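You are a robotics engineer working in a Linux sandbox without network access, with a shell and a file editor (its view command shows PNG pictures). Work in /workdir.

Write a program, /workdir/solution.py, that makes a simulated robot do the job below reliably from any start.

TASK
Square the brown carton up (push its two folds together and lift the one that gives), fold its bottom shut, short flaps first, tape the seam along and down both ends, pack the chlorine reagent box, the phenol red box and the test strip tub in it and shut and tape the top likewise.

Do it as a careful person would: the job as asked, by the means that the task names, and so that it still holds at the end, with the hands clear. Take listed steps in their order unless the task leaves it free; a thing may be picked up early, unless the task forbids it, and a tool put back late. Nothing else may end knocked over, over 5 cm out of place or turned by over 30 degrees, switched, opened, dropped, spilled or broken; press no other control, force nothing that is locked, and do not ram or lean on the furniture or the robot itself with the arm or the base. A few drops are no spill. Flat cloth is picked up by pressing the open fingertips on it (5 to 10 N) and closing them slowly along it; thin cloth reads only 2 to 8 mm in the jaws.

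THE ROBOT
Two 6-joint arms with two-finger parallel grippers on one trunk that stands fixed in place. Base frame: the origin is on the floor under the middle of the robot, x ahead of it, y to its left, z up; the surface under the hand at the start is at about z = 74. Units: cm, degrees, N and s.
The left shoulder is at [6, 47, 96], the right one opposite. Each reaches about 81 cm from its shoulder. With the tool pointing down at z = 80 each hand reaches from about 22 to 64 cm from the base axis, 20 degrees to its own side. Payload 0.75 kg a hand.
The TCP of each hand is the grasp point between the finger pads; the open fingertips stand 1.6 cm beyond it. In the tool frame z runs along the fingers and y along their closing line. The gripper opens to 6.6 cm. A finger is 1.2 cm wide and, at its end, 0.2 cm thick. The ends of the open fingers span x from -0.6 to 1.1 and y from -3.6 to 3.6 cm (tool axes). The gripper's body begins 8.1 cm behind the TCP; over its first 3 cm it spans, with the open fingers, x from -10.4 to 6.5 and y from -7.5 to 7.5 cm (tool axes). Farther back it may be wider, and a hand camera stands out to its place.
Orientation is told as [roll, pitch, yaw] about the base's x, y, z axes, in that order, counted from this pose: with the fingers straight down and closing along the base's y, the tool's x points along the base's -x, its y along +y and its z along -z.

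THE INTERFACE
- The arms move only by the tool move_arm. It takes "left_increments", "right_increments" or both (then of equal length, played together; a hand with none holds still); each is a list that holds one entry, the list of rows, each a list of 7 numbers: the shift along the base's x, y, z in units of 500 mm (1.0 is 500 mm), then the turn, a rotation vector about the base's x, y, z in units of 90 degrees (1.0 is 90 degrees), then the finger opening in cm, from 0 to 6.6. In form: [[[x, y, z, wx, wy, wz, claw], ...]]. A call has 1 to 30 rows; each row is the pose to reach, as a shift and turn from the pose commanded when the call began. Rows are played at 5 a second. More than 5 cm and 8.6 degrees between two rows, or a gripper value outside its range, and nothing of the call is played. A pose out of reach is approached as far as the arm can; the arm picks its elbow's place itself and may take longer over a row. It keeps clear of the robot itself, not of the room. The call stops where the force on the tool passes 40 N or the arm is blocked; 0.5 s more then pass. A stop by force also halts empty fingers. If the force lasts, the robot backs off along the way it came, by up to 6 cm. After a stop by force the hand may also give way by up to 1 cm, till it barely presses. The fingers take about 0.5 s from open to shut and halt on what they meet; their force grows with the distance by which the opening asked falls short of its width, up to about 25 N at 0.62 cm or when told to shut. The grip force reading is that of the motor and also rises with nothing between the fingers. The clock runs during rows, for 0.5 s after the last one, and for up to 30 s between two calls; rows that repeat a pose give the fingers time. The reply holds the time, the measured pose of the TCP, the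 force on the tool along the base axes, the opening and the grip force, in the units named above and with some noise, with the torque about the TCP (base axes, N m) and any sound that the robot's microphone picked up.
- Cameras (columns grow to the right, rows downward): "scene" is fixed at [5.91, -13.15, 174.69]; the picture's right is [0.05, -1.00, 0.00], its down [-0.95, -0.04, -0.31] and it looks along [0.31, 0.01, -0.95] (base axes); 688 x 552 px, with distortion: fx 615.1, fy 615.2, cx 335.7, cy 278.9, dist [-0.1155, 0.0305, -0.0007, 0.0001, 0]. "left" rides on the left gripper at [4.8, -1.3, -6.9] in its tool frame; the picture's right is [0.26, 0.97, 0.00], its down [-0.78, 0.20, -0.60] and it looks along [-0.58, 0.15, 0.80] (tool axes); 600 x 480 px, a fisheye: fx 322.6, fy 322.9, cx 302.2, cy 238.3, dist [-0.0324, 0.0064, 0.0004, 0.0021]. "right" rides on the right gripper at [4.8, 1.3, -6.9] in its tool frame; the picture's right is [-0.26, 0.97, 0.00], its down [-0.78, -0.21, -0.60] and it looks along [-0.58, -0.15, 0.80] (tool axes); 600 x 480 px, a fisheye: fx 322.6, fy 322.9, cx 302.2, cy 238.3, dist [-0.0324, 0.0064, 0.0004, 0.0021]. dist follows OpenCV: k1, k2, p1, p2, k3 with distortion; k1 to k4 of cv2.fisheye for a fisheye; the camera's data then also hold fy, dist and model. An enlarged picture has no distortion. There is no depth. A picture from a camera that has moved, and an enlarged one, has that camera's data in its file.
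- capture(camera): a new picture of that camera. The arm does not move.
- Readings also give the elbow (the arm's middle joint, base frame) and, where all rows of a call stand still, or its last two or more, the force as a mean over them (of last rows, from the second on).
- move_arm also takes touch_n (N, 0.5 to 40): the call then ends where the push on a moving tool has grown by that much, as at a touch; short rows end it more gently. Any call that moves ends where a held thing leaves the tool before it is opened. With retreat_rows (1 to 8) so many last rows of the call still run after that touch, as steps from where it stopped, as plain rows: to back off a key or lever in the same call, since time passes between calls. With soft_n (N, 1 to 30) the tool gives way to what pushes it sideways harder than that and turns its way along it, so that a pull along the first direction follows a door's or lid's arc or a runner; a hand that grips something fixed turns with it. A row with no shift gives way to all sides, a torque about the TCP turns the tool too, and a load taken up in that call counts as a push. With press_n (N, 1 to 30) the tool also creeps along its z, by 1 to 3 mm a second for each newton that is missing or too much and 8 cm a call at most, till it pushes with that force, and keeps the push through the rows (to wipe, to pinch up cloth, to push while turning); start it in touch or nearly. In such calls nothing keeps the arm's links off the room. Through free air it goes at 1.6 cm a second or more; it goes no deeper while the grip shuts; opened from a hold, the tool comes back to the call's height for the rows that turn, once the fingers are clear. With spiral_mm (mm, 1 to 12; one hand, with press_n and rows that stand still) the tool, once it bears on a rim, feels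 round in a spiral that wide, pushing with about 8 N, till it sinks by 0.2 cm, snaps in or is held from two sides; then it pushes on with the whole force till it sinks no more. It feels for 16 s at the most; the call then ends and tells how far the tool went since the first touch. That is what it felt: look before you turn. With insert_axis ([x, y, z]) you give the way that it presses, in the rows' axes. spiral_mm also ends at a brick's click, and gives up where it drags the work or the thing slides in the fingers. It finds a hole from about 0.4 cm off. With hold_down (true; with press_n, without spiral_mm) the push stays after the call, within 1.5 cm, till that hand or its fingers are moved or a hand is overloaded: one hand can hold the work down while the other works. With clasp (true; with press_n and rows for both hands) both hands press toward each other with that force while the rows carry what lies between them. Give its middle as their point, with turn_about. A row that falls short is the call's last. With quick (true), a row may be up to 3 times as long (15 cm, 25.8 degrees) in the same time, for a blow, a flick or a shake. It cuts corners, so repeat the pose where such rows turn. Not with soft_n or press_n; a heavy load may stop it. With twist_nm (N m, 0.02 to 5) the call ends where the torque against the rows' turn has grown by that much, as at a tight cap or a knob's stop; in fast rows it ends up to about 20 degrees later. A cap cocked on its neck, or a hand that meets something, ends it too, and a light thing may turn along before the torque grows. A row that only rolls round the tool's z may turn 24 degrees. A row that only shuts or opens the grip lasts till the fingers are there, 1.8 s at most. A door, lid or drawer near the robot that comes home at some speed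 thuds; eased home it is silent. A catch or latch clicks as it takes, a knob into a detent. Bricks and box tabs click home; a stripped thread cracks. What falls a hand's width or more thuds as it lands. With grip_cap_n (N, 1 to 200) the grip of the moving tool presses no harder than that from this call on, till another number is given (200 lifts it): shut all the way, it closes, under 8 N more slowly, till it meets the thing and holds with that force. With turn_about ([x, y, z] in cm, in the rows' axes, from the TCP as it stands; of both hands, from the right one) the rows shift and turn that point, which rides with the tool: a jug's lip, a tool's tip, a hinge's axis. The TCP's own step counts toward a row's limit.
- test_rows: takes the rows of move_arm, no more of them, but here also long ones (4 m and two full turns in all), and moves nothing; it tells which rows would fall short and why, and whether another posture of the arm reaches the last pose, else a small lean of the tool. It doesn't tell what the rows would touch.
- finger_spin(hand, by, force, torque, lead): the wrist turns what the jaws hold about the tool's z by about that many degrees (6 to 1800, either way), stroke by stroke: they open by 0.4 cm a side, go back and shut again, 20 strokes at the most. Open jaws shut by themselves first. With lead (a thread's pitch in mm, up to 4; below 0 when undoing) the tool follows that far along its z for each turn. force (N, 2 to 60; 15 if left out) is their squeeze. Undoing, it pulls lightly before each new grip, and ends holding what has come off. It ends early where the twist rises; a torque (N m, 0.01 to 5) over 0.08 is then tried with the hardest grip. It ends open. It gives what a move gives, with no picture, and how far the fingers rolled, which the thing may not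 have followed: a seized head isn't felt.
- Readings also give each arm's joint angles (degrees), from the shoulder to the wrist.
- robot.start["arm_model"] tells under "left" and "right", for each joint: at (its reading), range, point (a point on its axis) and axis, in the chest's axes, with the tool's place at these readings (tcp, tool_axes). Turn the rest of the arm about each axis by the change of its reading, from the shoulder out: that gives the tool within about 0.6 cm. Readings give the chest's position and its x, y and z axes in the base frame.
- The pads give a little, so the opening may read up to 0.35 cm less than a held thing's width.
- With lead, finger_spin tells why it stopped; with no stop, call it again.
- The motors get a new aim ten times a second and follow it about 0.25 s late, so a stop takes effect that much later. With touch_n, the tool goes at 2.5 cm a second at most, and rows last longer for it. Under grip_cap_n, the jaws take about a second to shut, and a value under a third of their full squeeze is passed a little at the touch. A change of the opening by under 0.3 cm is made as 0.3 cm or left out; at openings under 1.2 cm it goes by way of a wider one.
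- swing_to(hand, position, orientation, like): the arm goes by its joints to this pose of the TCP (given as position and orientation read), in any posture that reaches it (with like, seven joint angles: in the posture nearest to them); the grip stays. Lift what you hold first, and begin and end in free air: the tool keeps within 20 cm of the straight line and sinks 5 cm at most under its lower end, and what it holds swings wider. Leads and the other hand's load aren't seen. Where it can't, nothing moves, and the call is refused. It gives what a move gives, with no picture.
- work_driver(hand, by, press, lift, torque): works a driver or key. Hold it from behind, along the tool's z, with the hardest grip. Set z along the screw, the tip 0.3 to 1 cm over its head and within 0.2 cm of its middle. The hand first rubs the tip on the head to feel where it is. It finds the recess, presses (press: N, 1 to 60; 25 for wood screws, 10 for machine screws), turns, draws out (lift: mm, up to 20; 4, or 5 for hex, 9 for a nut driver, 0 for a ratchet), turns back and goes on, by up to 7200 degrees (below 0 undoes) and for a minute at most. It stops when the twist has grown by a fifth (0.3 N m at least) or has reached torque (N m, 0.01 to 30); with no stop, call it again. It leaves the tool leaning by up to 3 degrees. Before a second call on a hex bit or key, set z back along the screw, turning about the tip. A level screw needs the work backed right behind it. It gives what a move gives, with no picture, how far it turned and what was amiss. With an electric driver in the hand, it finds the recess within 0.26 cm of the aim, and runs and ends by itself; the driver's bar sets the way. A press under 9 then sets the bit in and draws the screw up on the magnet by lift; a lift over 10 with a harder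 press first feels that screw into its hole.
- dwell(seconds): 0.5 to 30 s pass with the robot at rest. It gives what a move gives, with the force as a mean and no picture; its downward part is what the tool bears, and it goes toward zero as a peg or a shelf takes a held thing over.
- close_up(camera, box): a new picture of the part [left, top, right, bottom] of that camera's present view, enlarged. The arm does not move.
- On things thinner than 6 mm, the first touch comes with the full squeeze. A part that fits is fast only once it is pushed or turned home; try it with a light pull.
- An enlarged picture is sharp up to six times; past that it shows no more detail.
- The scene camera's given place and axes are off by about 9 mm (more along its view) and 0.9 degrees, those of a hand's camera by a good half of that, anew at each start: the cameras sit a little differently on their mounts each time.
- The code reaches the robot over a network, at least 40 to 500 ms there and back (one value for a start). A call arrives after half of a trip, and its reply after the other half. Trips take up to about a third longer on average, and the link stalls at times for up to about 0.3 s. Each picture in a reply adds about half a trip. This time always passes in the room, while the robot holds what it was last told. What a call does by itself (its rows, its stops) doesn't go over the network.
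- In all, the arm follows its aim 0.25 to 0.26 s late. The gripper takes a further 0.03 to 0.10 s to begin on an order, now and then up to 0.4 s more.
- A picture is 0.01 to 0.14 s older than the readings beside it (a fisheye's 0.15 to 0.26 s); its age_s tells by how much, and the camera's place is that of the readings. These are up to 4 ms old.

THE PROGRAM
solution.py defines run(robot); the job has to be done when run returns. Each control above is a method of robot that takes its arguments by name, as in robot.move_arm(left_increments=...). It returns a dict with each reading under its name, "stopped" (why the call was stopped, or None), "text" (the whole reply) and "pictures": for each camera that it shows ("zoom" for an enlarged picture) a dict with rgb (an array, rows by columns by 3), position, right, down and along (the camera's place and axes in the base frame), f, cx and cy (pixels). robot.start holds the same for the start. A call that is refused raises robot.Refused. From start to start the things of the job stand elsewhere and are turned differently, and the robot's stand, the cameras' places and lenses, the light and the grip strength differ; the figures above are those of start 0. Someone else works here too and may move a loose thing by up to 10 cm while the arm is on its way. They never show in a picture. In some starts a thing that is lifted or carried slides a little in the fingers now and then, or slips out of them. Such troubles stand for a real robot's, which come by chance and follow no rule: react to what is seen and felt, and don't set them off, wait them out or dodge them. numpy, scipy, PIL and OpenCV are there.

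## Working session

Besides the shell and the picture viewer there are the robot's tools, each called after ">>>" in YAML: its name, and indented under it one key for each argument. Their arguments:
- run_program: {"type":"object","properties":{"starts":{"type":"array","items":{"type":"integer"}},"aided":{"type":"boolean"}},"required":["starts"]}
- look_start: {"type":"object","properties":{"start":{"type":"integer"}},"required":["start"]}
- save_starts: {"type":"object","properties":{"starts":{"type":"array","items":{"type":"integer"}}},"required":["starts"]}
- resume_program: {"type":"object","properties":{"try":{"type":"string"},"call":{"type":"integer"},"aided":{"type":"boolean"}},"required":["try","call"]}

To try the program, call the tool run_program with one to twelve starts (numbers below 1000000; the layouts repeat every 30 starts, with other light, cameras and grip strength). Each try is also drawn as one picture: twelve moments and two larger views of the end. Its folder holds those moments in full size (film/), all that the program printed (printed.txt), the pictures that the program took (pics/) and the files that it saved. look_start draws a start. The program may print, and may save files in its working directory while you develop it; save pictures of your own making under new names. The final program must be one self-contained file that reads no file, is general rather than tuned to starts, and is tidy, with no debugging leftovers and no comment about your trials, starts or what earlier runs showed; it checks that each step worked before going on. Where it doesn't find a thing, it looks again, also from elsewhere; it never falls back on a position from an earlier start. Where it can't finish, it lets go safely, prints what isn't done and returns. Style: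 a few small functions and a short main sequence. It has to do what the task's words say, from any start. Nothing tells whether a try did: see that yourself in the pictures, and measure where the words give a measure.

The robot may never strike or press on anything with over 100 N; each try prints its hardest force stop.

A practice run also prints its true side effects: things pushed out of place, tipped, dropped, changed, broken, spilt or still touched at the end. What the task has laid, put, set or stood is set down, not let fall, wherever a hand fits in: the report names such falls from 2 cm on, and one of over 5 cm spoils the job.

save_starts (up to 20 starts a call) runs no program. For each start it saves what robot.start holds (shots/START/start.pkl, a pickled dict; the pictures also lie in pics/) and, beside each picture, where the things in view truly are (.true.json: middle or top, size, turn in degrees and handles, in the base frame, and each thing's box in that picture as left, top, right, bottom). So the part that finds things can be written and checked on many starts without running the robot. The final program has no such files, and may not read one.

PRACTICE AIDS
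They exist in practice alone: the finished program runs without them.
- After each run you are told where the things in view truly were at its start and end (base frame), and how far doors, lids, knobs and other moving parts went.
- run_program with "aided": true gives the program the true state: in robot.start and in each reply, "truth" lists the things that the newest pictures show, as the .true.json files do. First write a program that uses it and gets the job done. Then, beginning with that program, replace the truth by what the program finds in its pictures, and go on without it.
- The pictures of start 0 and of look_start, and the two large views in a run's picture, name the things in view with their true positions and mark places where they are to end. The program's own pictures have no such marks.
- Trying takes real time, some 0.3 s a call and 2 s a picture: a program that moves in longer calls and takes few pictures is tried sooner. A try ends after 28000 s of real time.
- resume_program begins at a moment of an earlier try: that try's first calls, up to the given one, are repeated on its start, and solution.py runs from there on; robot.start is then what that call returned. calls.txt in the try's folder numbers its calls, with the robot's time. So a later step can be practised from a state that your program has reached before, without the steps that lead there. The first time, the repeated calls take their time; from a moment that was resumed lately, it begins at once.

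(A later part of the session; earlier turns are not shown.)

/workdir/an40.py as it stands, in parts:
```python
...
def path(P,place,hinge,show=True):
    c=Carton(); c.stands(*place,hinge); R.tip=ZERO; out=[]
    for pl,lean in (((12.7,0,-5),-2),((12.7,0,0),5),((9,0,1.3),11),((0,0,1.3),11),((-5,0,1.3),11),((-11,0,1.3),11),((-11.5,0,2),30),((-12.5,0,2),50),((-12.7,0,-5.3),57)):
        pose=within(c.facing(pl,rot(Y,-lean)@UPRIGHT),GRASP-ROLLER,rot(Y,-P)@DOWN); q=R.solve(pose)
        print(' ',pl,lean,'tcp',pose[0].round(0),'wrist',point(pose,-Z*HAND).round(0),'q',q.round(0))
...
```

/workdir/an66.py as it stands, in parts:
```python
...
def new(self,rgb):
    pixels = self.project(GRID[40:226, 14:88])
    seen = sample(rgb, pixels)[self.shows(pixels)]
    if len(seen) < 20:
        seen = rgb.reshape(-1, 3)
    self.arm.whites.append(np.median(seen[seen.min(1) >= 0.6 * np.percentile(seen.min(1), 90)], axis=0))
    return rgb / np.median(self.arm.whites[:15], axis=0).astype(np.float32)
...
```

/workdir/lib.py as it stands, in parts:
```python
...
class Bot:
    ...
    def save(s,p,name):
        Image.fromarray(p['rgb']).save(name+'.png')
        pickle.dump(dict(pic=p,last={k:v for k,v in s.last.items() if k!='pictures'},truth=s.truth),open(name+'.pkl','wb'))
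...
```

```bash
cd /workdir; python3 -c "
from PIL import Image
a=[Image.open(f'runs/145_start1021/{n}.png').convert('RGB') for n in ('near','far')]
M=Image.new('RGB',(a[0].width*2,a[0].height))
for i,x in enumerate(a): M.paste(x,(i*a[0].width,0))
M.save('v/m.jpg',quality=93)"
```

```text
(no output)
```

View /workdir/v/m.jpg

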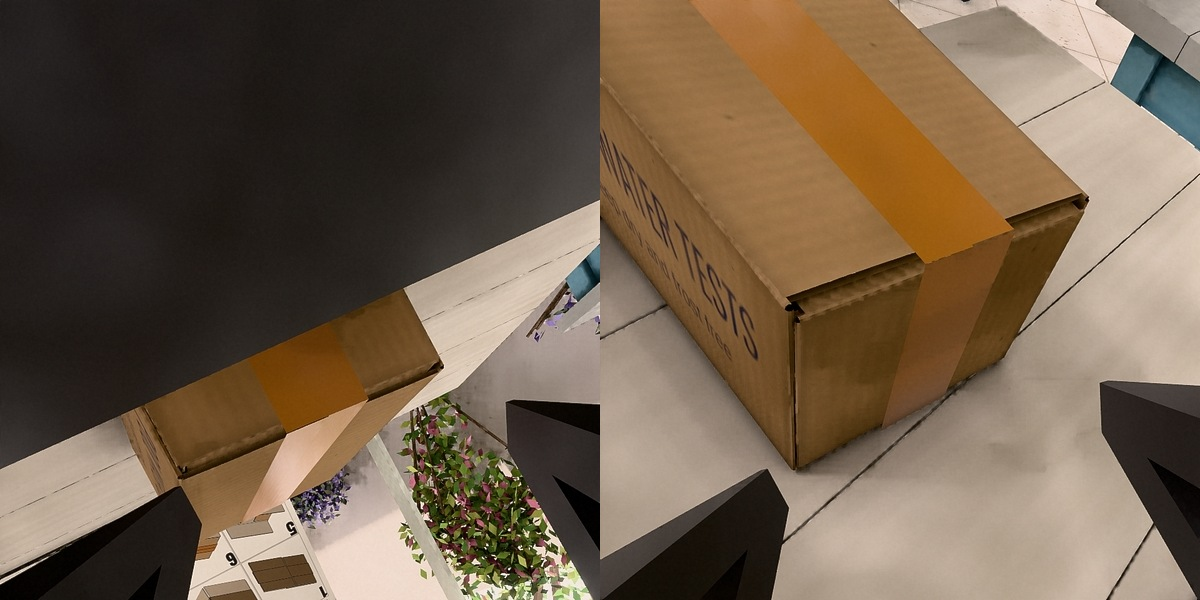

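```bash
cd /workdir; cmp solution.py final_B.py && echo restored; python3 -c "
from PIL import Image, ImageDraw
import glob,os
fs=sorted(glob.glob('runs/143_start1010/pics/*.png'),key=lambda f:int(os.path.basename(f).split('_')[0]))
fs=[f for f in fs if int(os.path.basename(f).split('_')[0])>330]
print(len(fs))
n=10;M=Image.new('RGB',(n*220,((len(fs)+n-1)//n)*176))
for k,f in enumerate(fs):
    im=Image.open(f).convert('RGB').resize((220,176))
    ImageDraw.Draw(im).text((5,160),os.path.basename(f),fill=(255,0,0))
    M.paste(im,((k%n)*220,(k//n)*176))
M.save('v/m.jpg',quality=90)
"
```

```text
restored
103
```

View /workdir/v/m.jpg

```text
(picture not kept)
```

```bash
cd /workdir; python3 -c "
from PIL import Image, ImageDraw, ImageEnhance
import glob,os
ss=[s for s in range(1010,1022) if s!=1012]
num=lambda f:int(os.path.basename(f).split('_')[0])
M=Image.new('RGB',(8*280,6*260))
for j,s in enumerate(ss):
    fs=sorted(glob.glob(f'runs/143_start{s}/pics/*.png'),key=num)
    g=[i for i in range(1,len(fs)) if num(fs[i])-num(fs[i-1])>45]
    print(s,[num(fs[i]) for i in g],len(fs))
    for k,(f,b) in enumerate(((fs[g[-2]+1],(130,0,410,260)),(fs[-31],(130,0,480,325)),(fs[-20],(230,20,430,206)),(fs[-19],(150,20,350,206)))):
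        im=ImageEnhance.Brightness(Image.open(f).convert('RGB').crop(b).resize((280,260),Image.LANCZOS)).enhance(1.35)
        ImageDraw.Draw(im).text((3,3),f'{s} '+os.path.basename(f),fill=(255,0,0))
        M.paste(im,(((j%2)*4+k)*280,(j//2)*260))
M.save('v/m.jpg',quality=93)
"
```

```text
1010 [454, 783] 181
1011 [483, 808] 188
1013 [489, 843] 195
1014 [546, 879] 200
1015 [507, 840] 193
1016 [478, 808] 191
1017 [529, 858] 198
1018 [465, 813] 195
1019 [467, 833] 197
1020 [462, 791] 182
1021 [552, 882] 200
```

View /workdir/v/m.jpg

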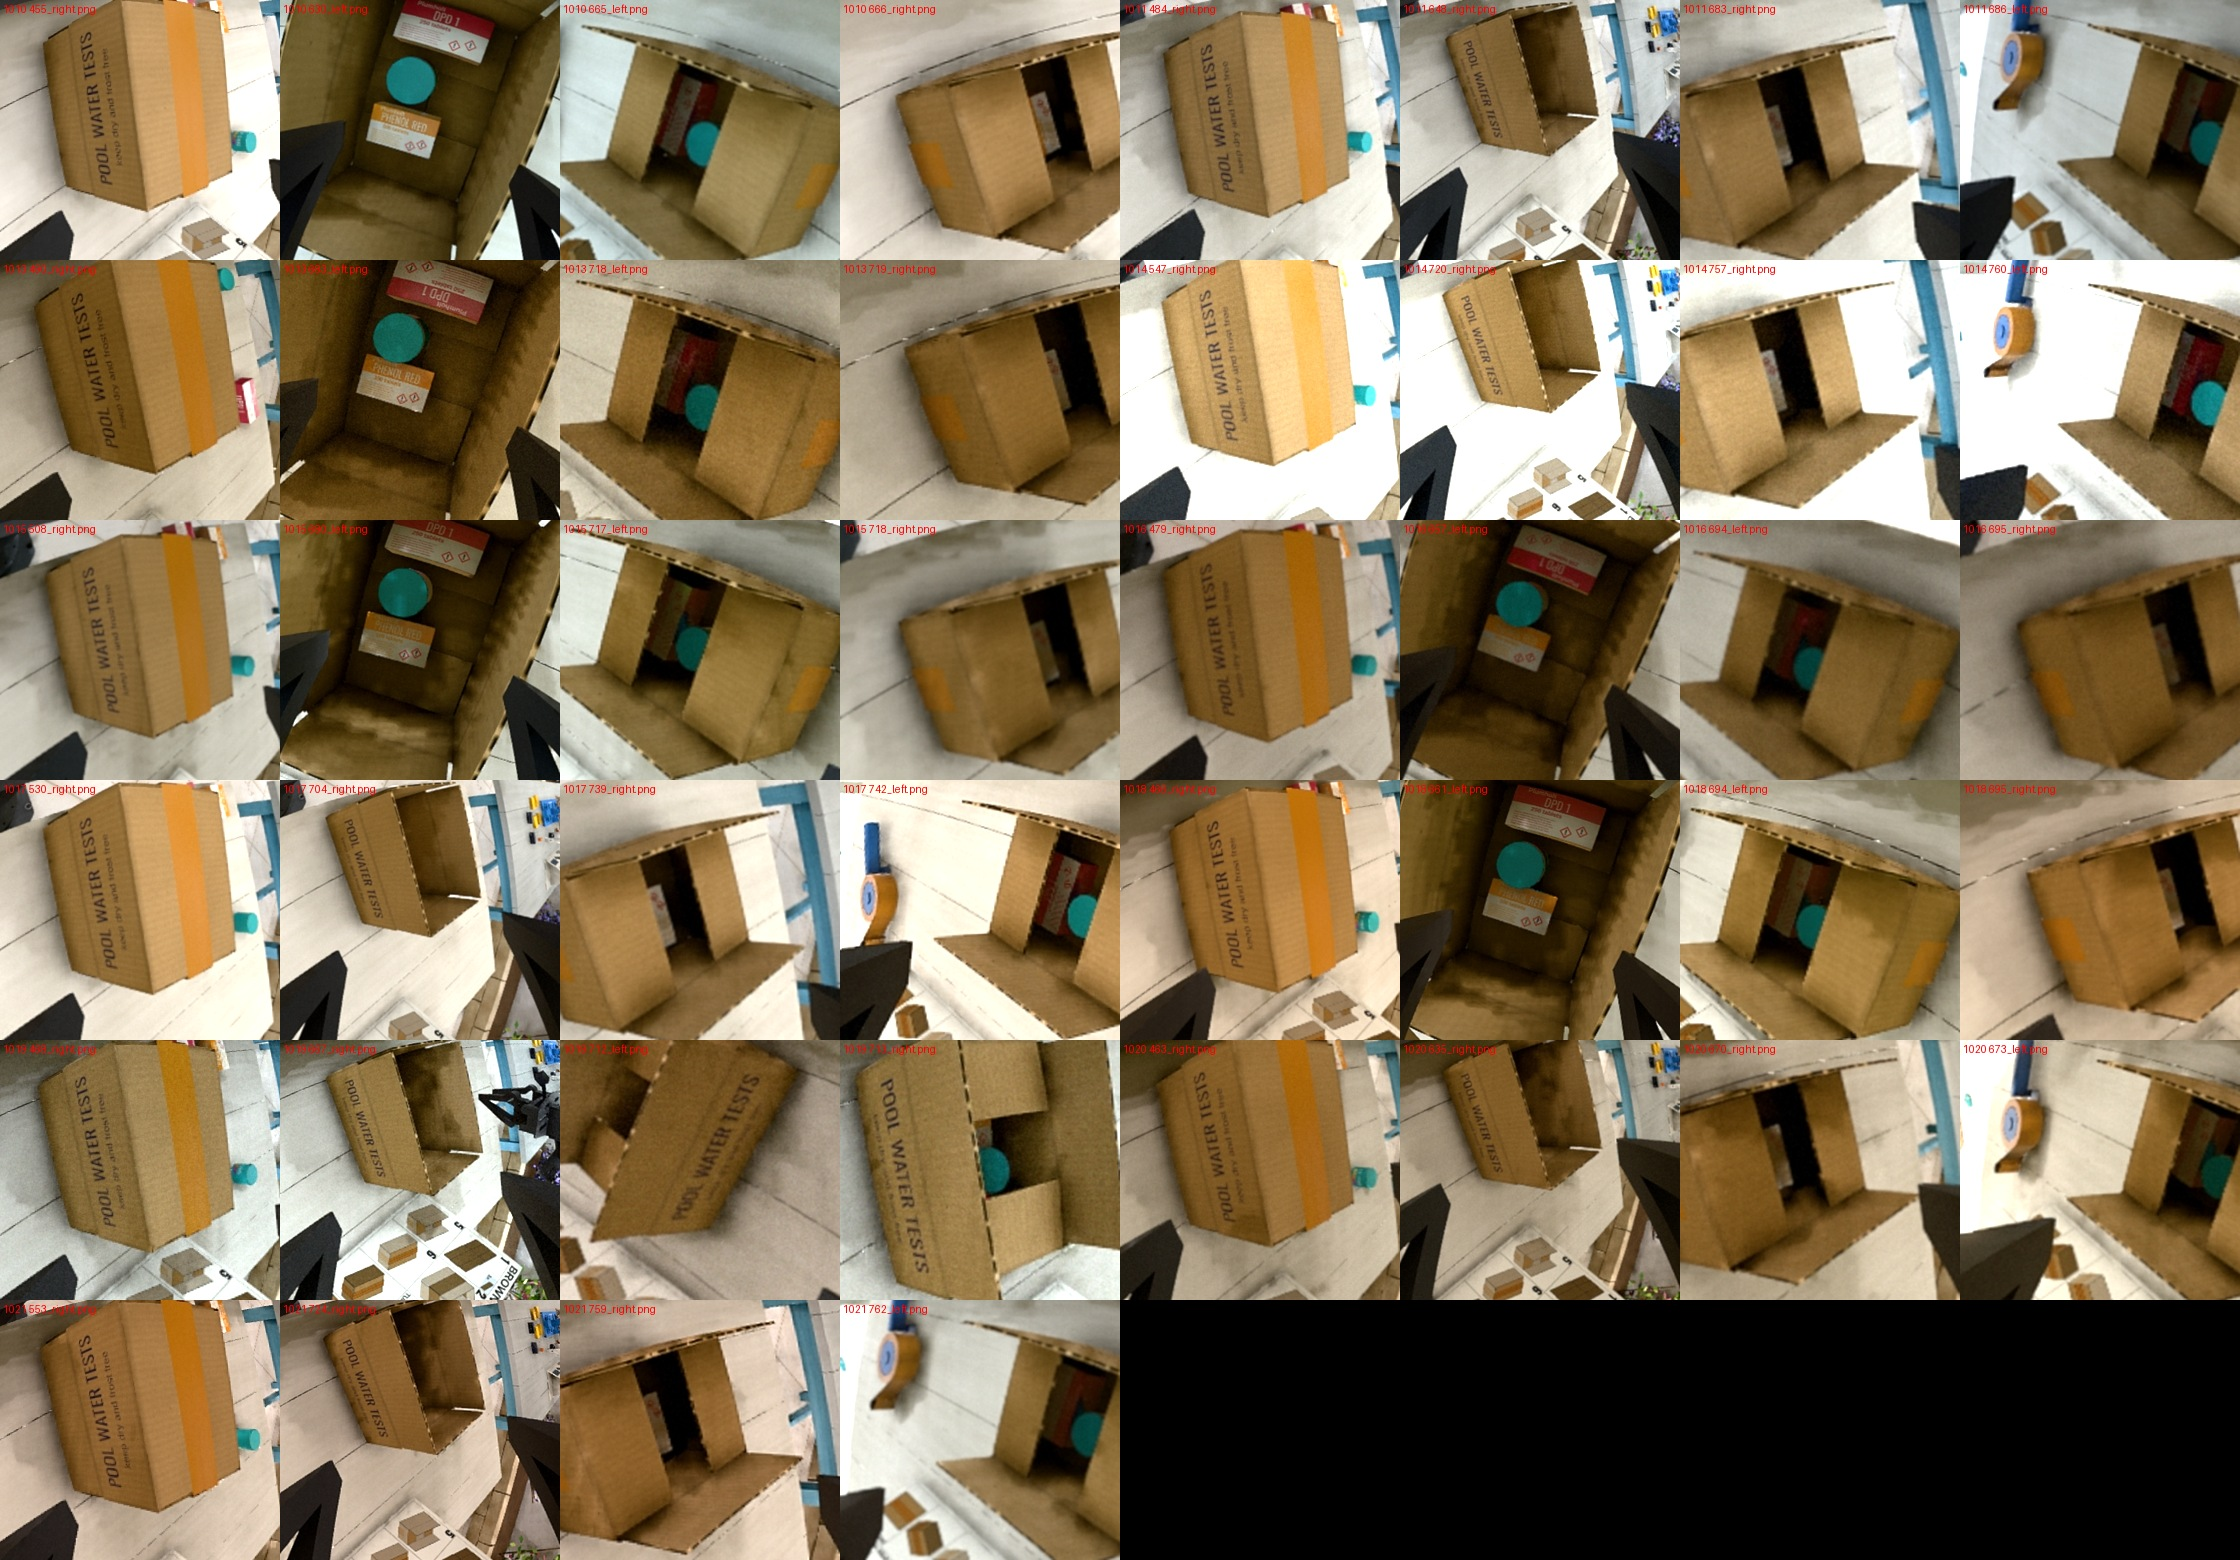

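```bash
cd /workdir; python3 -c "
from PIL import Image, ImageDraw, ImageEnhance
import glob,os
num=lambda f:int(os.path.basename(f).split('_')[0])
M=Image.new('RGB',(6*320,3*290))
for j,(s,o) in enumerate(((1011,1),(1014,1),(1017,1),(1019,-4),(1020,1),(1021,1))):
    fs=sorted(glob.glob(f'runs/143_start{s}/pics/*.png'),key=num)
    for k,(f,b) in enumerate(((fs[-31+o],(130,0,480,325)),(fs[-20+o],(230,20,450,220)),(fs[-19+o],(130,20,350,220)))):
        im=ImageEnhance.Brightness(Image.open(f).convert('RGB').crop(b).resize((320,290),Image.LANCZOS)).enhance(1.25)
        ImageDraw.Draw(im).text((3,3),f'{s} '+os.path.basename(f),fill=(255,0,0))
        M.paste(im,(((j%2)*3+k)*320,(j//2)*290))
M.save('v/m.jpg',quality=93)
fs=sorted(glob.glob('runs/143_start1012/pics/*.png'),key=num)
g=[i for i in range(1,len(fs)) if num(fs[i])-num(fs[i-1])>14]
print([(num(fs[i-1]),num(fs[i])) for i in g],len(fs))
fs=fs[-48:]
n=8;M=Image.new('RGB',(n*250,6*200))
for k,f in enumerate(fs):
    im=Image.open(f).convert('RGB').resize((250,200))
    ImageDraw.Draw(im).text((5,185),os.path.basename(f),fill=(255,0,0))
    M.paste(im,((k%n)*250,(k//n)*200))
M.save('v/n.jpg',quality=90)
"
```

```text
[(85, 102), (106, 125), (156, 171), (175, 190), (194, 209), (231, 249), (261, 293), (297, 319), (323, 345), (435, 451), (451, 497), (507, 524), (524, 564)] 163
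```

View /workdir/v/m.jpg

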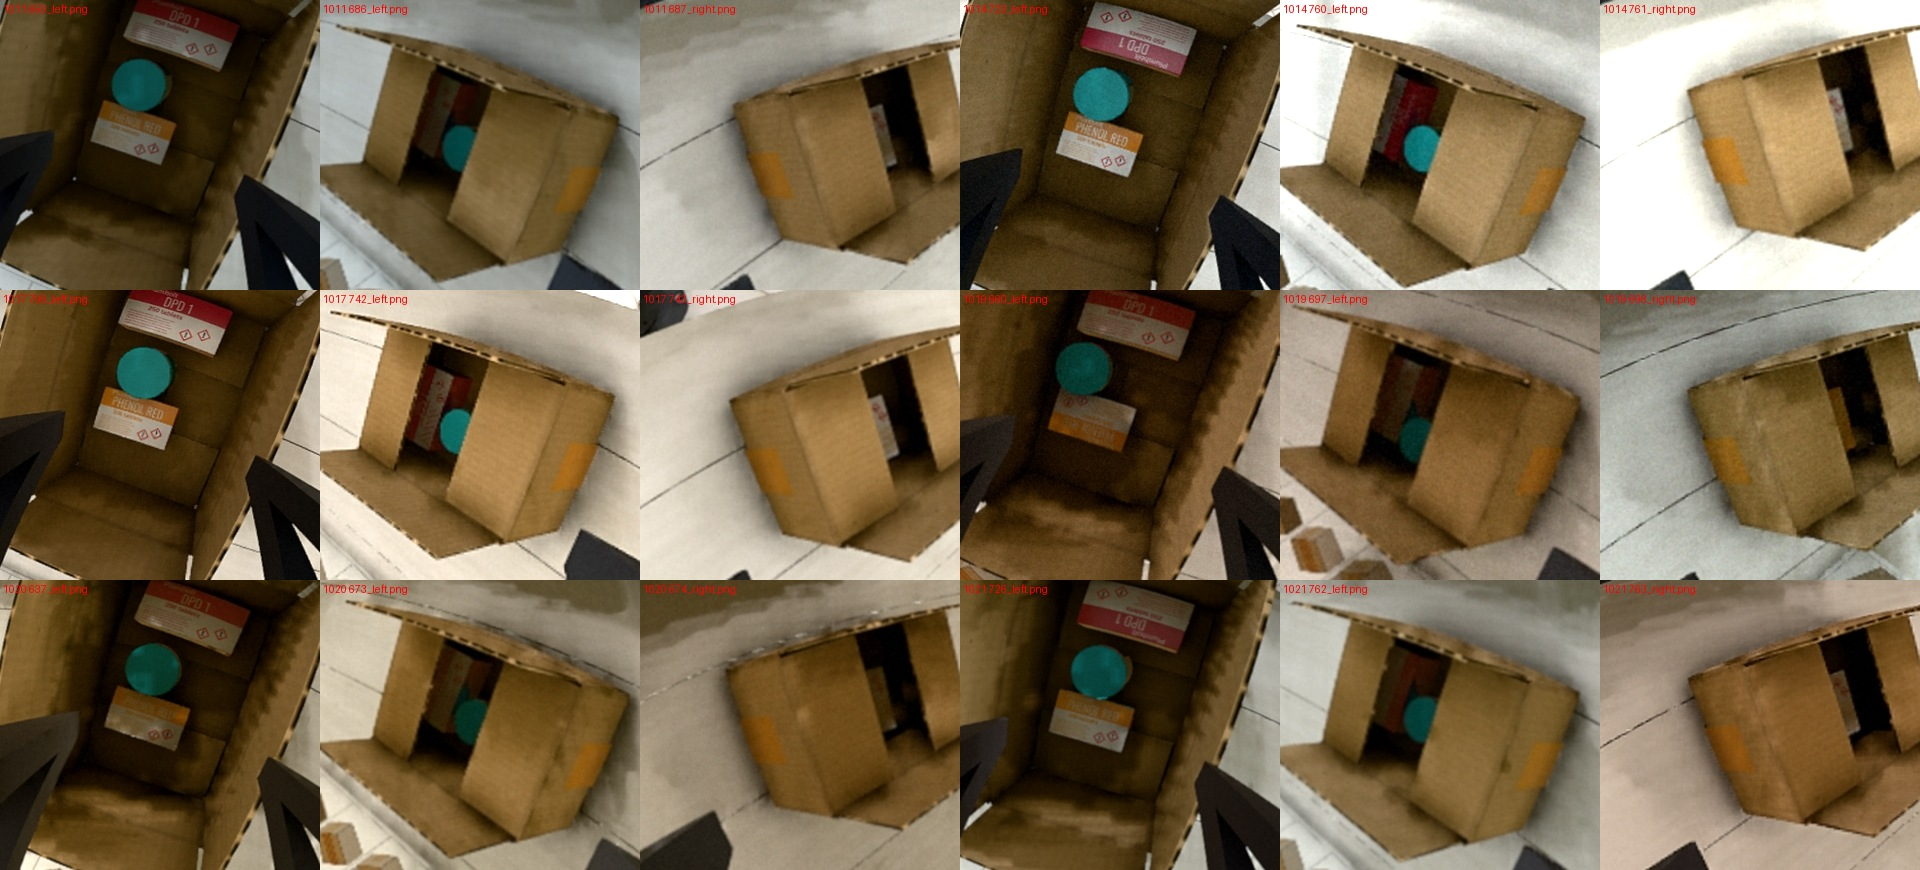

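View /workdir/v/n.jpg

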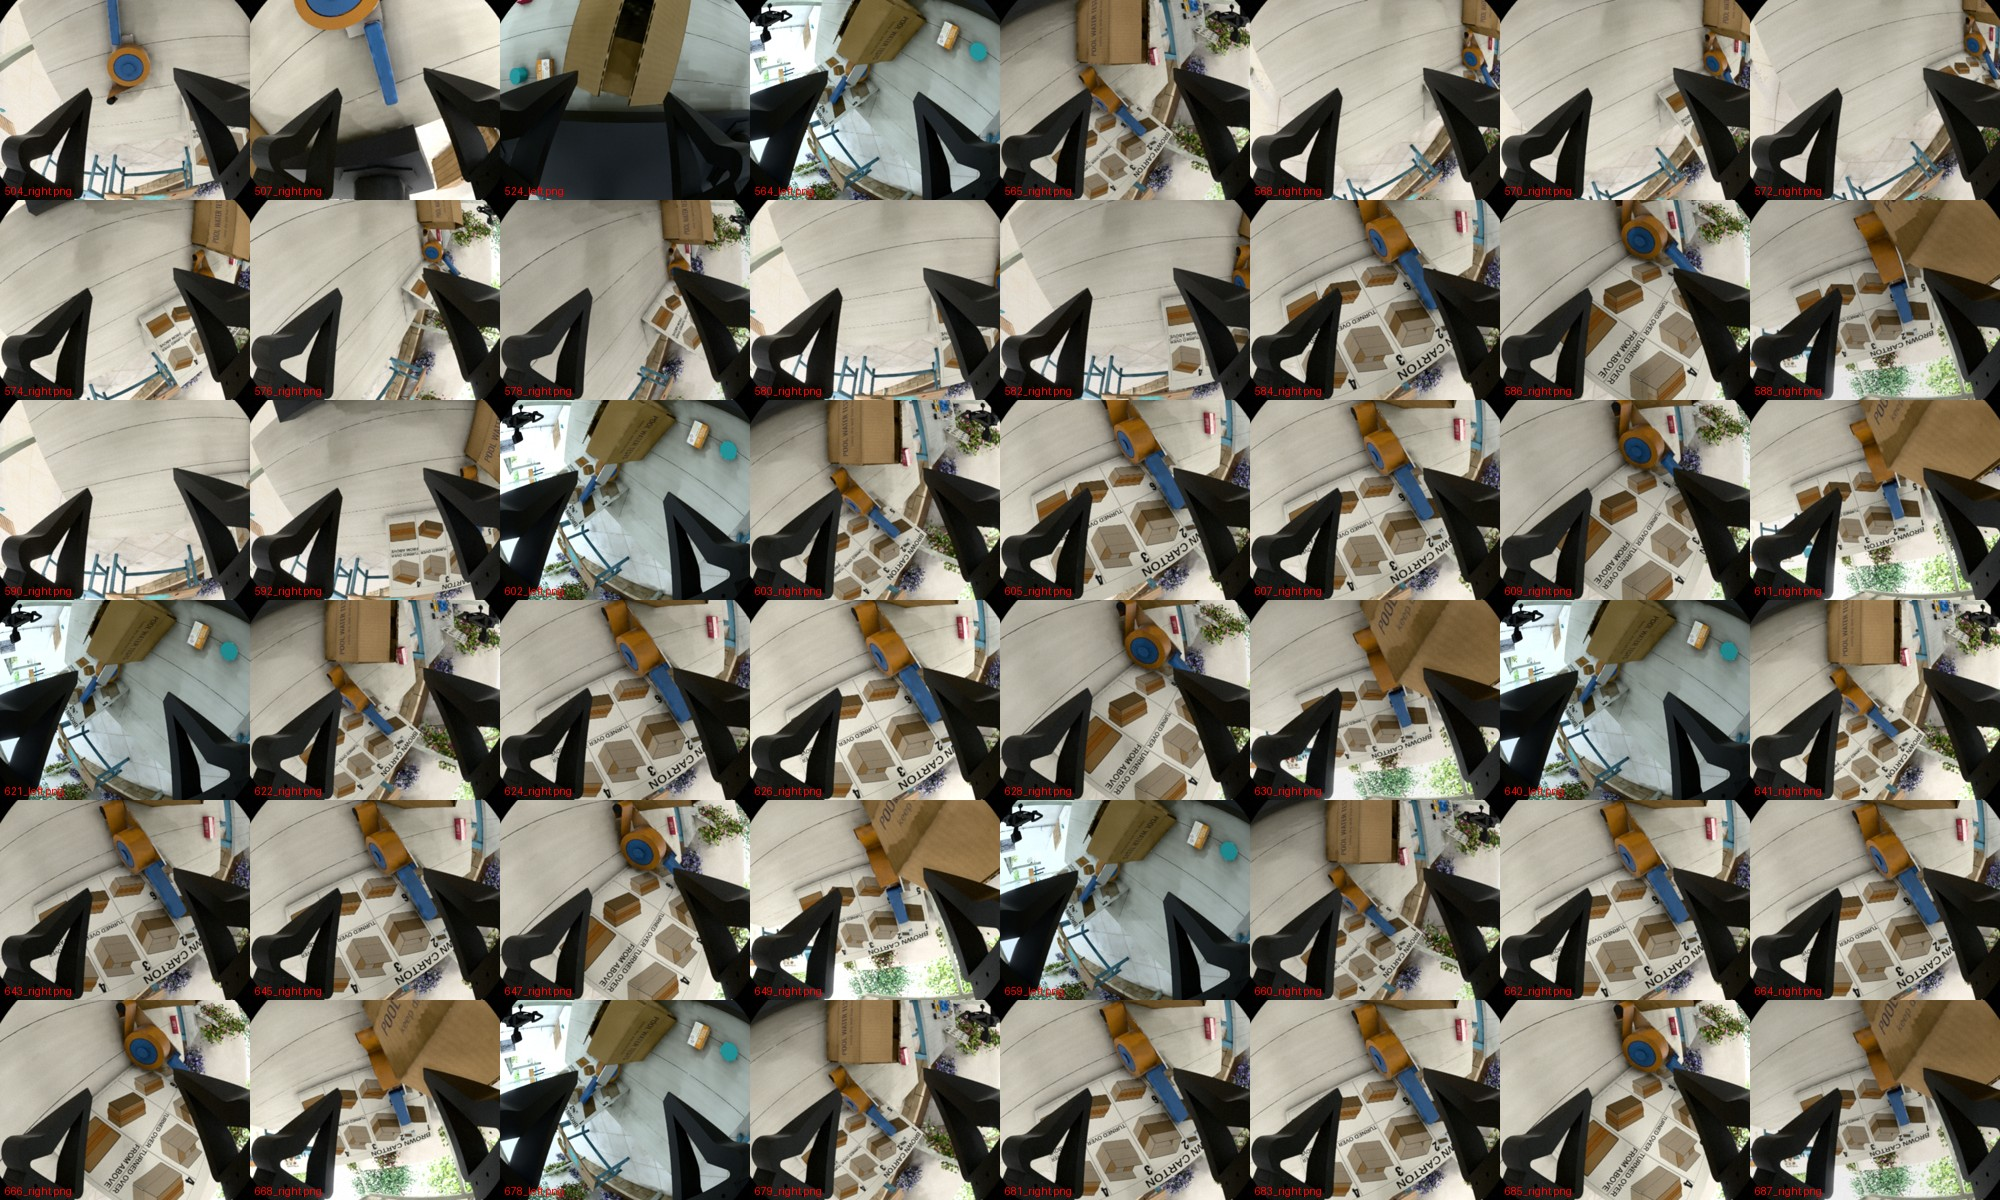

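```bash
cd /workdir; cmp solution.py final_B.py && cmp solution.py runs/143_start1021/solution.py && echo "solution.py is the version tried in run 143"; grep -nE "open\(|pickle|truth|\.save\(" solution.py; python3 -m py_compile solution.py && echo compiles
```

```text
solution.py is the version tried in run 143
compiles
```

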